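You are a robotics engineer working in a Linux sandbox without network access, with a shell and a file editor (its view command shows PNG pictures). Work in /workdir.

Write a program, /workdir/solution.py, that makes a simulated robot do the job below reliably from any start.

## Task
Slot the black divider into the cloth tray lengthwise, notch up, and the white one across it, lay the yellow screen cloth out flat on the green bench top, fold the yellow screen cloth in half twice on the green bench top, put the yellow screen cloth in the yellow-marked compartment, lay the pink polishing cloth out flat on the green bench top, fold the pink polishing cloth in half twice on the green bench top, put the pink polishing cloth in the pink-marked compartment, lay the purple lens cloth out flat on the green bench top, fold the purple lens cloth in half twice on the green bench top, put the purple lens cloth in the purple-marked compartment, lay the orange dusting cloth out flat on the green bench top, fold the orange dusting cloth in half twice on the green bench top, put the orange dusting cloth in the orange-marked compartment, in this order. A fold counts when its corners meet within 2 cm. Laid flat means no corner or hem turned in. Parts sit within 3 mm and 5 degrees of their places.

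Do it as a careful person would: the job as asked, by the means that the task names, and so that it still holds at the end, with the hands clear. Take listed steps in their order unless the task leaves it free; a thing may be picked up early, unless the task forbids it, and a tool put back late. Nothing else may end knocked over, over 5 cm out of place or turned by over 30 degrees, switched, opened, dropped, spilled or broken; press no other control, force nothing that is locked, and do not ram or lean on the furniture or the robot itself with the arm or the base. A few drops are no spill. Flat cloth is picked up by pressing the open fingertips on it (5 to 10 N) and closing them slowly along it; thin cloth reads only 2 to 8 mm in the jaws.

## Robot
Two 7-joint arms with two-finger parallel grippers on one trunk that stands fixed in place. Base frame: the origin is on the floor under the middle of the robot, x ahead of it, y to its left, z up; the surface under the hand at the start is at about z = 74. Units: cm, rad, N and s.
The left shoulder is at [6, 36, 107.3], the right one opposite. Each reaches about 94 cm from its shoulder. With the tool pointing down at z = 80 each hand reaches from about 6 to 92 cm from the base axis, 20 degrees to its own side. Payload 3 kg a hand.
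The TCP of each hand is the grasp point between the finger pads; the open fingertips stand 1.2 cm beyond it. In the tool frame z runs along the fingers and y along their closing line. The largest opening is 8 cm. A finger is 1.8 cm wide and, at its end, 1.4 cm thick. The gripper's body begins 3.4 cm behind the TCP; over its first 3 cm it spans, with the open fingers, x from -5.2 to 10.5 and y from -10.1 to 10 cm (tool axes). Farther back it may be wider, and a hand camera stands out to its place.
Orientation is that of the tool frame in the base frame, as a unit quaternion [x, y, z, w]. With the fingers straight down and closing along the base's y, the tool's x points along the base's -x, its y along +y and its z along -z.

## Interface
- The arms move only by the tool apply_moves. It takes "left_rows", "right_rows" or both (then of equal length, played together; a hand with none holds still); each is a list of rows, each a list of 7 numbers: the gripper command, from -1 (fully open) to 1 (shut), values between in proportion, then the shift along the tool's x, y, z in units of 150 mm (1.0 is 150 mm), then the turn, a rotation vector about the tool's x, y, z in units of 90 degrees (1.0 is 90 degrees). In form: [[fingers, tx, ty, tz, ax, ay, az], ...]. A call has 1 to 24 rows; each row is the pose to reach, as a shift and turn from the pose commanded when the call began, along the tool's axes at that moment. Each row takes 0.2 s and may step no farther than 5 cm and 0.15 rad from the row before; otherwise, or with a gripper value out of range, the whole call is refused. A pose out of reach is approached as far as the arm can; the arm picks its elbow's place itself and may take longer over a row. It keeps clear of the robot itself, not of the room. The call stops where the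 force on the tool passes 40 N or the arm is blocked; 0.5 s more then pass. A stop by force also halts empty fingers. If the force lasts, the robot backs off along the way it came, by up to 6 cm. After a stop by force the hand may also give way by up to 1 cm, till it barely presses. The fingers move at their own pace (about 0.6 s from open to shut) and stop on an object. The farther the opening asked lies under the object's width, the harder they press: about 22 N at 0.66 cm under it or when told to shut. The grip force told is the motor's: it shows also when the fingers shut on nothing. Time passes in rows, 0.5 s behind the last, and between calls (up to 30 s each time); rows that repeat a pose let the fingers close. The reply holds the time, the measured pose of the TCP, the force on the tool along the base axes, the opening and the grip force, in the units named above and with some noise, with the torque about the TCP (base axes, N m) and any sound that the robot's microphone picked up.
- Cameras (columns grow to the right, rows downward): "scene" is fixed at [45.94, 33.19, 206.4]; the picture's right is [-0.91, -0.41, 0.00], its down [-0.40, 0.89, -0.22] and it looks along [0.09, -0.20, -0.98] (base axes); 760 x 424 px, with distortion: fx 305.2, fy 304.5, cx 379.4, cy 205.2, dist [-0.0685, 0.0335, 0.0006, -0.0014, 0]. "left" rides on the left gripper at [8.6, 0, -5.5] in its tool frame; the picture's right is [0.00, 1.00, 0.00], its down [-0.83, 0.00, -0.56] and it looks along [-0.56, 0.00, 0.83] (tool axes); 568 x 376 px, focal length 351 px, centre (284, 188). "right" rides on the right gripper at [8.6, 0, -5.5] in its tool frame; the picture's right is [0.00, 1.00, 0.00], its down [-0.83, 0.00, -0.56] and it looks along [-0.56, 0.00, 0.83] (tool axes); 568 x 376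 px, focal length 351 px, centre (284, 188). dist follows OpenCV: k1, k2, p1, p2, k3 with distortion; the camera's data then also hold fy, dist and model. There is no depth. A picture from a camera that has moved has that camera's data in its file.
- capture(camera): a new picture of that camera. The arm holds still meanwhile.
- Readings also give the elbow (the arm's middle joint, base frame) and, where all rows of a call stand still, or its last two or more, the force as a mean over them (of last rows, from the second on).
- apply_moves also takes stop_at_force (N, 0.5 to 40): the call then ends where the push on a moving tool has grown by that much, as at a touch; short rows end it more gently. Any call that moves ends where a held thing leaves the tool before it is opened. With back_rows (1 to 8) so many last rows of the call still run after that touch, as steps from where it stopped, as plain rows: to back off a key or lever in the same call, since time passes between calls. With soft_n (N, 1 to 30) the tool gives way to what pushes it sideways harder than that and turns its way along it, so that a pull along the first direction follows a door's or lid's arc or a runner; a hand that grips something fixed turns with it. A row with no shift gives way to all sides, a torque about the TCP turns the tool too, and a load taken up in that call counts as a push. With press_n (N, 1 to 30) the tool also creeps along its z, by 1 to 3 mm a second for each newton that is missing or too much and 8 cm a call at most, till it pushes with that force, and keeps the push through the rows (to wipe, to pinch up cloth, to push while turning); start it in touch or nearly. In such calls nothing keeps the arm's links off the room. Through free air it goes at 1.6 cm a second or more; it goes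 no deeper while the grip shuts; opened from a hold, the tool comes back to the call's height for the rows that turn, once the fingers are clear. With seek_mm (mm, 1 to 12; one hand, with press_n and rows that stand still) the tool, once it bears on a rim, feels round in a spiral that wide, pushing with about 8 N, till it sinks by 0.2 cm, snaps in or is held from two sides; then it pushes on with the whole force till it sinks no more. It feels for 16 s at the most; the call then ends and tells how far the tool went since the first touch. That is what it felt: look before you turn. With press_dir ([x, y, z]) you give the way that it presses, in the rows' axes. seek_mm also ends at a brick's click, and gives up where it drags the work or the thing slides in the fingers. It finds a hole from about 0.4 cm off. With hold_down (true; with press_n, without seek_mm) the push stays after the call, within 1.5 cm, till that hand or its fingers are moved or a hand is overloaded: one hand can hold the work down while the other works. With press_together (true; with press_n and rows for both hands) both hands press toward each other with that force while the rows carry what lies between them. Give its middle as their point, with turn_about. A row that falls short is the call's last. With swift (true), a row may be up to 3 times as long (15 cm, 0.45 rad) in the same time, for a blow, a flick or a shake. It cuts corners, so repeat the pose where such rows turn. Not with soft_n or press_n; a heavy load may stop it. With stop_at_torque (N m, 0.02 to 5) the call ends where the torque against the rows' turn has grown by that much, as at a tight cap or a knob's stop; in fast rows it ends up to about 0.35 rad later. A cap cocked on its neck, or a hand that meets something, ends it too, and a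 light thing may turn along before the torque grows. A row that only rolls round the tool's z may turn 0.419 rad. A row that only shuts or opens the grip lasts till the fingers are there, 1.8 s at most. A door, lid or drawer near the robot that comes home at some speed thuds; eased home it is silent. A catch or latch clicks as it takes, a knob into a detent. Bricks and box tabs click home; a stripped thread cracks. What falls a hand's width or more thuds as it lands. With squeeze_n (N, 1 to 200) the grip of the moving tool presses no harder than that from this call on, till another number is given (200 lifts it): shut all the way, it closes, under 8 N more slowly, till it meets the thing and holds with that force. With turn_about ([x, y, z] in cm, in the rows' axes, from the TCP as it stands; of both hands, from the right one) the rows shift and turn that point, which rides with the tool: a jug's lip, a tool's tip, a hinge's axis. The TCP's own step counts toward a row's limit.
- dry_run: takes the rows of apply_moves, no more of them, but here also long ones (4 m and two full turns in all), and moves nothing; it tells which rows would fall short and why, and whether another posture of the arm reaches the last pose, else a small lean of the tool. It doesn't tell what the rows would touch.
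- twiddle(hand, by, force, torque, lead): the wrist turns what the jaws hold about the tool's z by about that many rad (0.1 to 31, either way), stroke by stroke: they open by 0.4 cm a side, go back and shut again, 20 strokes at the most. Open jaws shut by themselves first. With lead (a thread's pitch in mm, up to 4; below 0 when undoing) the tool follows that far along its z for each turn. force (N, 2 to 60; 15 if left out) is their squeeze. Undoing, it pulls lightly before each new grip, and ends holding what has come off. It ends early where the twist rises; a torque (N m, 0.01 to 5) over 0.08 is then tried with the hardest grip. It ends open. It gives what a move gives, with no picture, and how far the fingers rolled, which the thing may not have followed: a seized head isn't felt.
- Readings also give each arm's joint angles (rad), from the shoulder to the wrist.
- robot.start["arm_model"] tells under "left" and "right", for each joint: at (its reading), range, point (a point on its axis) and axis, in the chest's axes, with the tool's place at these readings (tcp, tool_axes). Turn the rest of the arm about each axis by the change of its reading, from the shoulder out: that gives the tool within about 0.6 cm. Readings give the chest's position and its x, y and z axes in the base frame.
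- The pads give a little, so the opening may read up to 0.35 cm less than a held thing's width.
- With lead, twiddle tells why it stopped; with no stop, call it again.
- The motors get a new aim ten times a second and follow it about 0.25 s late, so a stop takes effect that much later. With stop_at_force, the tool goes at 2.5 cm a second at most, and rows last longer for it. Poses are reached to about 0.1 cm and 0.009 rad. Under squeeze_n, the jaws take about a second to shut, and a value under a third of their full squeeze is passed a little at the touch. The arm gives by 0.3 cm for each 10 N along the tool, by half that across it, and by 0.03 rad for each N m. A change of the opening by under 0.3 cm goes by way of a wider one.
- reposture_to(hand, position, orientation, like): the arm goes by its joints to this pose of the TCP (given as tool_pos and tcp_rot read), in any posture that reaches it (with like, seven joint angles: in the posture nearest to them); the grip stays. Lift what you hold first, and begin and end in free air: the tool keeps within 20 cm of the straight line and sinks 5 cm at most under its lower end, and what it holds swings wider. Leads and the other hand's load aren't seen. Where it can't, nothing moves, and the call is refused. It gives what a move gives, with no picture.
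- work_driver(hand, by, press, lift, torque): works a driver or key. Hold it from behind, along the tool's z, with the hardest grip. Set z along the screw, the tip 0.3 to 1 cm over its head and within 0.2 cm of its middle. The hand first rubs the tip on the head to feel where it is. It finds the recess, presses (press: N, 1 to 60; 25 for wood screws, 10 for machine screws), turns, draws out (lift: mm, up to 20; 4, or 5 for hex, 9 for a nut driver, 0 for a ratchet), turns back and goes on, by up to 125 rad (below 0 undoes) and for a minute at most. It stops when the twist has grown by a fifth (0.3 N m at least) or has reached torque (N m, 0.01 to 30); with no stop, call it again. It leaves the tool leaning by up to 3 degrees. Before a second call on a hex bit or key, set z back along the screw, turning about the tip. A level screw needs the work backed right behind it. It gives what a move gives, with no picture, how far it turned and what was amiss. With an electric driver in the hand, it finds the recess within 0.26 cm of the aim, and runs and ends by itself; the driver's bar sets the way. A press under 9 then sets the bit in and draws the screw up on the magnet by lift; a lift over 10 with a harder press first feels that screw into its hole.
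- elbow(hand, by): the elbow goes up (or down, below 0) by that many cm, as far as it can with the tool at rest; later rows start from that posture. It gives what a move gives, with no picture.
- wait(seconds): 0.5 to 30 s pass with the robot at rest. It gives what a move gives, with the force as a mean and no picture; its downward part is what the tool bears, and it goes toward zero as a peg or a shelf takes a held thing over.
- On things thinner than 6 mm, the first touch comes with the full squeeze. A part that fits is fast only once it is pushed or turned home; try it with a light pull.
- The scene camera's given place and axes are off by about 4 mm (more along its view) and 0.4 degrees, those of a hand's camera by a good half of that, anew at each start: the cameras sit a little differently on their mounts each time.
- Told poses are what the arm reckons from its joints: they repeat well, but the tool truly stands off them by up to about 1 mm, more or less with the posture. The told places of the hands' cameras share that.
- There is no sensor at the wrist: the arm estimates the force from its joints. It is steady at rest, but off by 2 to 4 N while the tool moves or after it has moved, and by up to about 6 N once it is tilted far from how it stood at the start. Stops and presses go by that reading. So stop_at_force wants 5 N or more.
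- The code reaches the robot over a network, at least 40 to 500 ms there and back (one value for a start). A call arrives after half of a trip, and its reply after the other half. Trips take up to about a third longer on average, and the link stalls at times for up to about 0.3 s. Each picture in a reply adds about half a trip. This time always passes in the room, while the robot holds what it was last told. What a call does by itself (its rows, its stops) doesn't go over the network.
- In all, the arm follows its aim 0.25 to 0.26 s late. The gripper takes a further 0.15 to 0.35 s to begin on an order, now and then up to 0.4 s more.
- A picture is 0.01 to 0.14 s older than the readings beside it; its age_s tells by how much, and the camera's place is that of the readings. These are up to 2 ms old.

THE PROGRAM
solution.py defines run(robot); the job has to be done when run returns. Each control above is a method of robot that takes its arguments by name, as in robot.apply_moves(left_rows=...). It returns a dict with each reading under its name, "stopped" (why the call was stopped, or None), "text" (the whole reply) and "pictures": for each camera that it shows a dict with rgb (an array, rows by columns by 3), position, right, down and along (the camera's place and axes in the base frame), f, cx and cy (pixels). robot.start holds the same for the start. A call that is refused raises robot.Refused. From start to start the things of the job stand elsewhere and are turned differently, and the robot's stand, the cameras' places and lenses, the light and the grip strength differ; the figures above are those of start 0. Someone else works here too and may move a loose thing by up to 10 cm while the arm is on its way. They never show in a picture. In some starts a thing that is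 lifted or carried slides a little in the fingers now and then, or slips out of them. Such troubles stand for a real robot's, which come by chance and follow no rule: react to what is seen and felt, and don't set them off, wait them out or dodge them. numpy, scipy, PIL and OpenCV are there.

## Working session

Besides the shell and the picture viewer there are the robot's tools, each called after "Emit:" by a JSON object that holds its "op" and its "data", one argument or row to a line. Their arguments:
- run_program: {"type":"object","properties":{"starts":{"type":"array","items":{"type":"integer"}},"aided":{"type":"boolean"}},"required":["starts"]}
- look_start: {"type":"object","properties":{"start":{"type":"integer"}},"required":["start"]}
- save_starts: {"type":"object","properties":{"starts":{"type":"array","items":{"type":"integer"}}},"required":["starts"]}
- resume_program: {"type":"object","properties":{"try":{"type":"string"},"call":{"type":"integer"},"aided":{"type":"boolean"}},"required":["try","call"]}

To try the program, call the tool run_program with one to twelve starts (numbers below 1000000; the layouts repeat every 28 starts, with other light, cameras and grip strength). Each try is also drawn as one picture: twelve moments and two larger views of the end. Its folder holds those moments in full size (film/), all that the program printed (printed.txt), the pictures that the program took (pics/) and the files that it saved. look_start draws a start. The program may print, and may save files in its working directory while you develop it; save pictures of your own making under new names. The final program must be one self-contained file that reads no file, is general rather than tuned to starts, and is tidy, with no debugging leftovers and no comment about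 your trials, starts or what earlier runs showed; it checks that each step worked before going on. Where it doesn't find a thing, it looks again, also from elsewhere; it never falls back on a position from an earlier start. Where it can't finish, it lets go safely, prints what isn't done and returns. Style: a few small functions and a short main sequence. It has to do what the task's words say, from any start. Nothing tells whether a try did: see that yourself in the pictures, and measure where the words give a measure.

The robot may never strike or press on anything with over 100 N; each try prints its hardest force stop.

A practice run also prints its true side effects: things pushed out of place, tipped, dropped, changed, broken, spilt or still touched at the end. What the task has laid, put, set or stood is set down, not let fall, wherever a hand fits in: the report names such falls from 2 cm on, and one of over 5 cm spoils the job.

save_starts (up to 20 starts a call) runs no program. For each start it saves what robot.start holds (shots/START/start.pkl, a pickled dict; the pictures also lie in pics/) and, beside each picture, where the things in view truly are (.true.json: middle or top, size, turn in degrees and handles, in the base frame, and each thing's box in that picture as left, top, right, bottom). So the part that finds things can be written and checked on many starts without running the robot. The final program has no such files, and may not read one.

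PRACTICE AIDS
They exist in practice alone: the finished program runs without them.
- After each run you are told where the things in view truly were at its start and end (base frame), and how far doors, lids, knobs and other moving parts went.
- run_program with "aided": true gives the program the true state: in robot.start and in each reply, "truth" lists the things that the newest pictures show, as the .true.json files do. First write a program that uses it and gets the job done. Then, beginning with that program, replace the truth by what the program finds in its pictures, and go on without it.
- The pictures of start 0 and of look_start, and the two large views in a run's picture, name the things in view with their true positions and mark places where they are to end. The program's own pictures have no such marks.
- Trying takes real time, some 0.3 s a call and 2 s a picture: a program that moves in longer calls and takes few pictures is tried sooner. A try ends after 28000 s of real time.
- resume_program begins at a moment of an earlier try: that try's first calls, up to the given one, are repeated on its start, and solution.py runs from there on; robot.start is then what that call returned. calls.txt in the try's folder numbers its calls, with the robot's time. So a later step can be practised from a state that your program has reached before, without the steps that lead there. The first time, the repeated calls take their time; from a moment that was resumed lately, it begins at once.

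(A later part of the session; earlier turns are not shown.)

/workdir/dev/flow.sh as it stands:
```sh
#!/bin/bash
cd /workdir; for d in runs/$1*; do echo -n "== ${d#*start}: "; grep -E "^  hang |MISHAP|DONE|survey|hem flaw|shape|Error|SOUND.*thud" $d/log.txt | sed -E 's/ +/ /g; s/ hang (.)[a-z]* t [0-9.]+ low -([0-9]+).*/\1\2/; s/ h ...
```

```bash
cd /workdir; bash dev/flow.sh 124; for d in runs/124*; do echo "== $d"; grep -E "rel (strip|missed|land|opened|ironed|folded|pushed|brushed|stowed)|end moved|  up |overhang" $d/log.txt | sed 's/, / /g; s/   rel//' | cut -c1-120; done
```

```text
== 178: h16.5 l27 r31  lay@180 a282 d34.7 h7.1  lay@223 a603 d35.4  lay@271 a628 d35.7 b1.32r0.92 h4.4  lay@305 a573 d33.5  lay@348 a618 d35.2 b1.27r0.95 h15.7 l16 r29  lay@452 a367 d32.5 h3.1  lay@493 a521 d34.3 h24.2 l21 l21 r28 l29  outline = survey(rig, site, colour, site.work)  File "solution.py", line 1432, in survey 
== 180: h16.5 l27 r30  lay@203 a269 d33.2 h5.5  lay@257 a581 d34.8  lay@302 a598 d35.6 b0.48r1.18 h1.2  lay@338 a612 d35.9  lay@379 a625 d36. b0.32r0.27  f1@424 a324 d25.8 b0.32r0.25  f2@495 a165 d3.2  f2@513 a163 d3.3 b0.69r0.53  f2@521 a163 d3.3  in@571 a185 d4.3 b0.92r0.81 DONE yellow 571.1 
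== 181: h16.5 l27 r30  lay@161 a376 d34.9 h28.3 l25 r32  lay@275 a274 d33.5 h4.3  lay@315 a601 d35.2  lay@354 a619 d35.6 b0.26r0.64  f1@393 a318 d25.2 b0.24r0.41 MISHAP 480.6  the cloth is not in the fingers 
== 182: h16.3 l27 r32  lay@182 a314 d35.2 h3.0  lay@223 a575 d34.4  lay@270 a610 d35.1 b1.91r1.30 h13.6 l15 r29  lay@371 a323 d31.3 h2.4  lay@411 a603 d35.1  lay@458 a616 d35.6 b0.27r0.28  f1@503 a305 d25. b0.32r0.28  f2@576 a154 d2.9  f2@592 a154 d2.7 b0.54r0.39  f2@599 a154 d2.7  in@649 a189 d3. b1.39r1.11 MISHAP 649.8  the cloth does not lie folded in its compartment 
== 183: h17.0 l26 r29  lay@197 a356 d34.6 h1.8  lay@233 a30 d21. h27.0 MISHAP 236.7  stopped in row 12 (right hand): the force on the tool pa h25.6 MISHAP 301.9  the cloth is not in the fingers 
== 184: h16.5 l29  lay@134 a239 d31.3 h9.7  lay@174 a513 d31.8 h1.5  lay@210 a626 d35.7  lay@250 a636 d36.1 b0.11r0.25  f1@295 a320 d25.9 b0.41r0.31  f2@358 a174 d3.7  f2@374 a175 d3.8 b1.06r1.05  f2@386 a175 d3.8  in@437 a205 d4.3 b1.95r1.39 MISHAP 437.8  the cloth does not lie folded in its compartment 
== 185: h16.4 l26 r30  lay@190 a303 d33.8 h4.6  lay@231 a612 d36.1  lay@273 a618 d35.9 b0.22r0.34  f1@316 a316 d24.9 b0.45r0.42  f2@383 a162 d1.9  f2@399 a163 d1.3 b0.59r0.42  f2@406 a163 d1.3  in@453 a162 d2.9 b0.58r0.43 DONE yellow 453.9 
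== 186: h16.7 l29 MISHAP 124.4  stopped in row 3 (left hand): the force on the tool pass h4.6  lay@180 a615 d36.  lay@221 a629 d36.1 b0.22r0.72  f1@262 a316 d25.8 b0.37r0.45  f2@329 a162 d14.4  f2@345 a164 d14.9 b0.84r0.61  f2@351 a164 d14.9  in@399 a186 d19.6 b1.33r0.86 DONE yellow 399.6 
== 187: h16.9 l28 r32  lay@170 a342 d34.9 h3.8  lay@210 a623 d36.1  lay@252 a627 d35.8 b0.49r0.48  f1@306 a316 d25.2 b0.63r0.53  f2@376 a163 d1.2  f2@391 a163 d1.3 b0.54r0.34  f2@398 a163 d1.3  in@446 a160 d2.7 b0.66r0.44 DONE yellow 446.2 
== 188: h16.7 l26 r33  lay@179 a412 d34.1 h11.7 l18 r29  lay@281 a298 d26.8 h7.4  lay@320 a274 d22.9 h17.5 l22 r26 l29  lay@450 a365 d28.7 h15.5 l19 r30  outline = survey(rig, site, colour, site.work)  File "solution.py", line 1432, in survey 
== 189: h16.7 l15 r28 l29  lay@192 a309 d33.1 h5.8  lay@233 a439 d31.9 h3.6  lay@271 a616 d35.1  lay@312 a622 d35.6 b0.42r0.31  f1@359 a316 d25.5 b0.22r0.27  f2@429 a162 d2.3  f2@448 a166 d2.4 b0.93r0.67  f2@469 a165 d2.4 MISHAP 476.3  a hand falls short 
== 190: h16.7 l26 r30  lay@176 a362 d35.4 h1.3  lay@218 a621 d35.9  lay@261 a623 d35.9 b0.30r0.31  f1@305 a315 d25. b0.36r0.45  f2@373 a163 d1.4  f2@388 a165 d1. b0.57r0.40  f2@396 a165 d1.  in@447 a159 d1.5 b0.84r0.54 DONE yellow 447.6 
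== runs/124_start178
== runs/124_start180
 strip [[-1.1 0.4 0.5] [-0.3 0.1 0.8] [-24.9 0.1 0.5] [-26.1 0.3 -0.1]] 25.8
   end moved [2.1 -1.2]
 land [[3.9 0.4 2.2] [3.8 -0.3 2.7] [3.1 -1.1 0.3] [2.1 -1.0 0.1]] 3.2
 opened [[2.7 -0.4 0.7] [1.4 -1.2 0.0] [3.2 -1.1 0.4] [2.1 -1.0 0.1]] 1.9
 ironed [[0.4 0.0 -0.2] [0.9 -1.0 -0.2] [3.1 -1.1 0.4] [2.1 -1.0 0.1]] 3.0
 ironed [[0.2 -0.1 -0.3] [0.7 -1.1 -0.4] [3.1 -1.1 0.4] [2.1 -1.0 0.1]] 3.2
 folded [[0.1 -0.1 -0.3] [0.6 -1.1 -0.5] [3.1 -1.1 0.4] [2.1 -1.0 0.1]] 3.3
 pushed [[1.0 0.9 -0.3] [0.6 -0.1 -0.5] [2.1 -2.1 0.4] [1.6 -1.2 0.1]] 3.3
   overhang 2.93
 brushed [[-1.0 0.7 2.6] [-0.8 -0.1 1.6] [-0.8 -2.1 0.7] [-1.1 -1.1 0.6]] 3.4
    up 0.38 [[-1.6 0.8 -1.4] [0.8 0.1 -0.5] [2.0 0.1 -0.4] [1.4 0.1 0.8]]
 stowed [[9.8 -0.4 1.9] [7.8 -0.1 0.5] [6.8 1.5 0.6] [5.8 0.8 0.5]] 4.3
== runs/124_start181
 strip [[0.0 0.0 0.3] [0.1 0.0 0.4] [-24.5 -0.3 0.5] [-25.1 0.1 0.4]] 25.2
 missed [[-3.2 1.2 1.1] [-4.5 -0.0 1.6] [-24.5 -0.3 0.5] [-25.1 0.1 0.4]] 21.9
 strip [[-1.2 -0.1 0.4] [0.5 0.5 0.8] [-24.5 -0.3 0.5] [-25.1 0.1 0.4]] 25.6
 missed [[-3.6 -0.5 0.9] [-4.7 0.2 2.2] [-24.5 -0.3 0.5] [-25.1 0.1 0.4]] 21.5
 strip [[-2.8 -0.4 0.8] [0.2 0.5 0.4] [-23.8 -0.5 0.5] [-24.4 -0.2 0.4]] 24.6
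 missed [[-3.2 -0.4 1.0] [-5.0 0.5 2.9] [-23.8 -0.5 0.5] [-24.4 -0.2 0.4]] 21.2
== runs/124_start182
 strip [[-0.2 0.1 0.1] [0.1 0.0 1.1] [-24.6 -0.1 0.4] [-25.0 -0.0 0.2]] 25.0
   end moved [0.4 0.0]
 land [[2.3 0.9 1.4] [2.3 0.3 1.6] [-0.5 0.3 0.4] [-0.3 0.2 0.2]] 3.1
 opened [[0.9 0.3 1.5] [-1.6 0.9 -0.8] [-0.7 0.3 0.3] [-0.3 0.1 0.1]] 3.4
 ironed [[0.4 0.3 1.3] [-1.6 0.9 -1.1] [-0.7 0.3 0.2] [-0.3 0.1 0.1]] 3.2
 ironed [[-0.1 -0.0 1.2] [-1.4 0.5 -1.3] [-0.7 0.3 0.1] [-0.3 0.2 0.0]] 2.9
 folded [[-0.2 0.0 1.1] [-1.4 0.5 -1.3] [-0.7 0.3 0.1] [-0.3 0.1 0.0]] 2.7
 pushed [[0.4 -0.5 1.1] [-0.1 0.7 -1.3] [0.3 -0.0 0.1] [0.4 -0.4 0.0]] 2.7
   overhang 2.54
 brushed [[-0.4 -0.8 4.3] [-0.2 -0.2 1.1] [-1.4 -0.2 2.1] [-1.5 -0.6 2.1]] 3.3
    up 0.67 [[0.0 -1.0 -2.2] [0.5 0.2 0.4] [0.6 0.1 -1.3] [1.0 0.1 -1.1]]
 stowed [[10.2 0.7 2.2] [8.7 -0.3 0.5] [7.8 -0.2 0.6] [7.8 0.4 0.5]] 3.0
== runs/124_start183
== runs/124_start184
 strip [[-0.7 0.1 0.1] [0.1 0.1 0.4] [-25.2 -0.3 0.2] [-25.8 0.3 0.2]] 25.9
   end moved [1.0 -0.1]
 land [[2.9 1.2 1.7] [2.9 0.8 2.4] [0.8 0.1 0.3] [0.5 0.4 0.2]] 3.3
 opened [[3.8 2.1 2.3] [-1.5 2.4 -0.8] [0.7 0.2 0.2] [0.5 0.4 0.1]] 6.1
 ironed [[-2.3 1.8 0.3] [-1.3 2.5 -1.4] [0.7 0.2 0.2] [0.5 0.4 0.1]] 3.5
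 ironed [[-2.6 1.6 -0.9] [-1.0 2.3 -2.2] [0.7 0.2 0.1] [0.5 0.4 -0.1]] 3.7
 folded [[-2.6 1.7 -0.7] [-1.1 2.3 -2.1] [0.7 0.2 0.1] [0.5 0.4 -0.1]] 3.8
 pushed [[0.4 0.8 -0.7] [1.9 0.2 -2.1] [1.8 -2.6 0.1] [1.8 -2.3 -0.1]] 3.8
   overhang 4.53
 brushed [[-0.2 0.3 -0.3] [-0.7 -0.5 -1.2] [-2.5 -2.8 1.4] [-2.4 -2.6 1.2]] 4.2
    up 0.6 [[-0.2 0.1 1.6] [1.8 0.7 3.0] [3.6 0.7 -1.0] [3.2 0.8 -0.8]]
 stowed [[8.5 -0.4 0.5] [4.7 1.8 0.5] [8.0 3.2 1.0] [7.8 3.2 0.7]] 4.3
== runs/124_start185
 strip [[-0.0 0.1 0.1] [-0.3 0.3 0.4] [-24.9 -0.1 0.0] [-24.6 0.4 -0.6]] 24.9
   end moved [0.2 0.0]
 land [[2.1 0.6 1.8] [2.0 0.7 2.4] [-0.6 0.5 0.3] [0.2 0.7 -0.5]] 3.5
 opened [[0.4 0.4 0.6] [-0.4 0.7 1.1] [-0.8 0.6 -0.2] [0.3 0.6 -0.6]] 1.8
 ironed [[-0.6 0.4 0.7] [-0.6 0.6 0.5] [-0.8 0.6 0.0] [0.3 0.6 -0.5]] 1.5
 ironed [[-1.3 0.3 0.5] [-0.8 0.4 0.3] [-0.7 0.5 0.0] [0.3 0.6 -0.5]] 1.9
 folded [[-0.3 -0.2 0.6] [-0.7 0.3 0.6] [-0.6 0.4 0.0] [0.3 0.5 -0.3]] 1.3
 pushed [[0.5 -0.5 0.6] [0.6 0.1 0.6] [0.8 0.2 0.0] [1.5 -0.5 -0.3]] 1.3
   overhang 3.36
 brushed [[-1.5 -0.1 3.6] [-1.3 -0.7 2.8] [-1.0 0.1 2.5] [-0.7 -0.5 0.8]] 2.9
    up 0.44 [[-0.1 -0.3 -2.9] [0.6 -0.0 -2.0] [-0.0 0.1 -1.7] [0.6 0.2 0.7]]
 stowed [[9.4 0.3 1.4] [8.9 0.5 1.2] [8.9 -0.2 0.9] [6.6 0.5 0.5]] 2.9
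== runs/124_start186
 strip [[-0.8 0.1 0.1] [0.1 0.1 0.5] [-24.4 -0.5 0.6] [-25.7 0.1 -0.1]] 25.8
   end moved [0.6 -0.0]
 land [[11.9 7.5 1.1] [2.4 0.2 1.9] [1.0 0.2 0.5] [0.1 0.5 0.0]] 13.8
 opened [[11.8 7.7 1.3] [1.1 -0.4 0.3] [0.9 0.2 0.2] [0.1 0.5 -0.1]] 13.8
 ironed [[12.1 7.8 1.4] [0.4 -0.7 0.3] [0.7 0.1 0.2] [0.1 0.5 -0.1]] 14.5
 ironed [[9.7 9.8 1.3] [0.2 -0.9 0.2] [0.7 0.1 0.2] [0.1 0.5 -0.1]] 14.4
 folded [[10.1 9.7 1.4] [-0.4 -0.7 -0.3] [0.6 0.2 0.0] [0.1 0.5 -0.2]] 14.9
 pushed [[14.9 -1.8 1.4] [0.2 -0.2 -0.3] [1.6 -0.4 0.0] [1.4 0.1 -0.2]] 14.9
   overhang 3.64
 brushed [[12.1 -1.2 1.3] [-1.0 -0.5 1.8] [-1.1 -0.7 2.5] [-0.8 -0.2 1.8]] 13.2
    up 0.37 [[0.8 -2.9 17.0] [-0.1 0.8 -3.3] [0.9 0.1 -1.6] [0.2 0.1 -0.7]]
 stowed [[-9.6 1.1 0.5] [10.0 -0.2 0.8] [8.1 0.6 0.7] [7.5 -0.0 0.5]] 19.6
== runs/124_start187
 strip [[0.1 0.4 0.1] [-0.4 0.2 0.3] [-25.1 0.1 0.1] [-25.0 1.1 -0.8]] 25.2
   end moved [0.6 -0.0]
 land [[2.4 1.8 1.7] [2.4 0.8 2.0] [0.4 0.3 0.6] [0.4 1.1 -0.7]] 3.4
 opened [[1.6 0.8 0.6] [0.5 0.6 0.2] [0.3 0.4 0.0] [0.4 1.1 -0.7]] 1.8
 ironed [[0.7 1.0 0.5] [0.2 0.8 0.2] [0.2 0.4 0.0] [0.4 1.1 -0.8]] 1.3
 ironed [[0.1 0.8 0.3] [0.1 0.6 0.1] [0.2 0.4 -0.1] [0.4 1.1 -0.8]] 1.2
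 folded [[0.5 0.6 0.4] [0.1 0.6 0.1] [0.2 0.4 -0.1] [0.4 1.1 -0.8]] 1.3
 pushed [[0.6 -0.3 0.4] [0.3 0.0 0.1] [0.3 -0.2 -0.1] [0.8 0.1 -0.8]] 1.3
   overhang 3.02
 brushed [[-1.4 -0.7 3.5] [-1.5 -0.3 3.5] [-1.4 -0.4 3.3] [-0.7 0.0 1.1]] 2.6
    up 0.43 [[0.5 -0.2 -2.7] [0.2 0.0 -2.6] [0.5 0.1 -2.3] [0.1 0.2 0.3]]
 stowed [[9.0 0.9 1.3] [9.0 0.3 1.1] [8.8 0.3 0.9] [6.6 -0.2 0.5]] 2.7
== runs/124_start188
== runs/124_start189
 strip [[-0.4 -0.1 0.1] [-0.1 -0.2 0.3] [-24.7 -0.5 0.4] [-25.6 -0.1 0.1]] 25.5
   end moved [0.6 -0.0]
 land [[2.6 0.7 1.7] [2.4 0.2 1.8] [0.7 0.2 0.5] [0.3 0.2 0.1]] 2.8
 opened [[0.6 0.6 0.9] [-1.0 1.1 -0.7] [0.7 0.0 0.4] [0.3 0.2 0.1]] 2.2
 ironed [[-0.4 0.5 0.7] [-1.3 1.1 -0.8] [0.7 0.0 0.4] [0.3 0.2 0.1]] 2.5
 ironed [[-0.6 -0.1 0.7] [-1.2 0.7 -0.9] [0.7 0.0 0.3] [0.3 0.2 0.1]] 2.3
 folded [[0.3 -0.1 0.8] [-1.3 0.6 -0.8] [0.8 -0.0 0.3] [0.3 0.1 0.1]] 2.4
 pushed [[0.9 -1.2 0.8] [0.3 0.4 -0.8] [1.3 -1.5 0.3] [1.1 -1.0 0.1]] 2.4
   overhang 3.18
== runs/124_start190
 strip [[0.2 -0.1 0.1] [-0.0 -0.2 0.3] [-24.8 -0.5 0.5] [-24.6 -0.2 0.3]] 25.0
   end moved [-0.1 -0.0]
 land [[1.7 1.0 1.5] [1.6 0.4 1.7] [-0.2 -0.2 0.3] [0.3 0.0 0.1]] 2.6
 opened [[0.5 0.4 0.7] [-0.3 0.2 0.8] [-0.2 -0.2 0.2] [0.3 0.0 0.1]] 1.1
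 ironed [[-0.7 0.2 0.7] [-0.8 0.3 0.6] [-0.2 -0.2 0.2] [0.3 0.0 0.0]] 1.2
 ironed [[-0.9 0.1 0.7] [-0.9 0.2 0.5] [-0.2 -0.2 0.2] [0.3 0.0 0.0]] 1.4
 folded [[-0.1 0.1 0.7] [-0.4 0.1 0.6] [0.0 -0.3 0.2] [0.5 -0.0 0.1]] 1.0
 pushed [[0.8 -0.4 0.7] [0.6 -0.2 0.6] [0.6 -0.8 0.2] [1.1 -1.0 0.1]] 1.0
   overhang 2.8
 brushed [[-1.4 -0.7 2.4] [-1.5 -0.3 2.4] [-1.4 -0.8 1.7] [-1.3 -1.0 1.2]] 1.4
    up 0.41 [[0.3 -0.2 -2.0] [0.1 -0.1 -2.0] [0.8 0.0 -1.3] [1.2 0.1 -0.4]]
 stowed [[8.3 0.7 1.0] [8.4 -0.0 1.0] [7.9 0.6 0.6] [7.2 0.7 0.5]] 1.5
```

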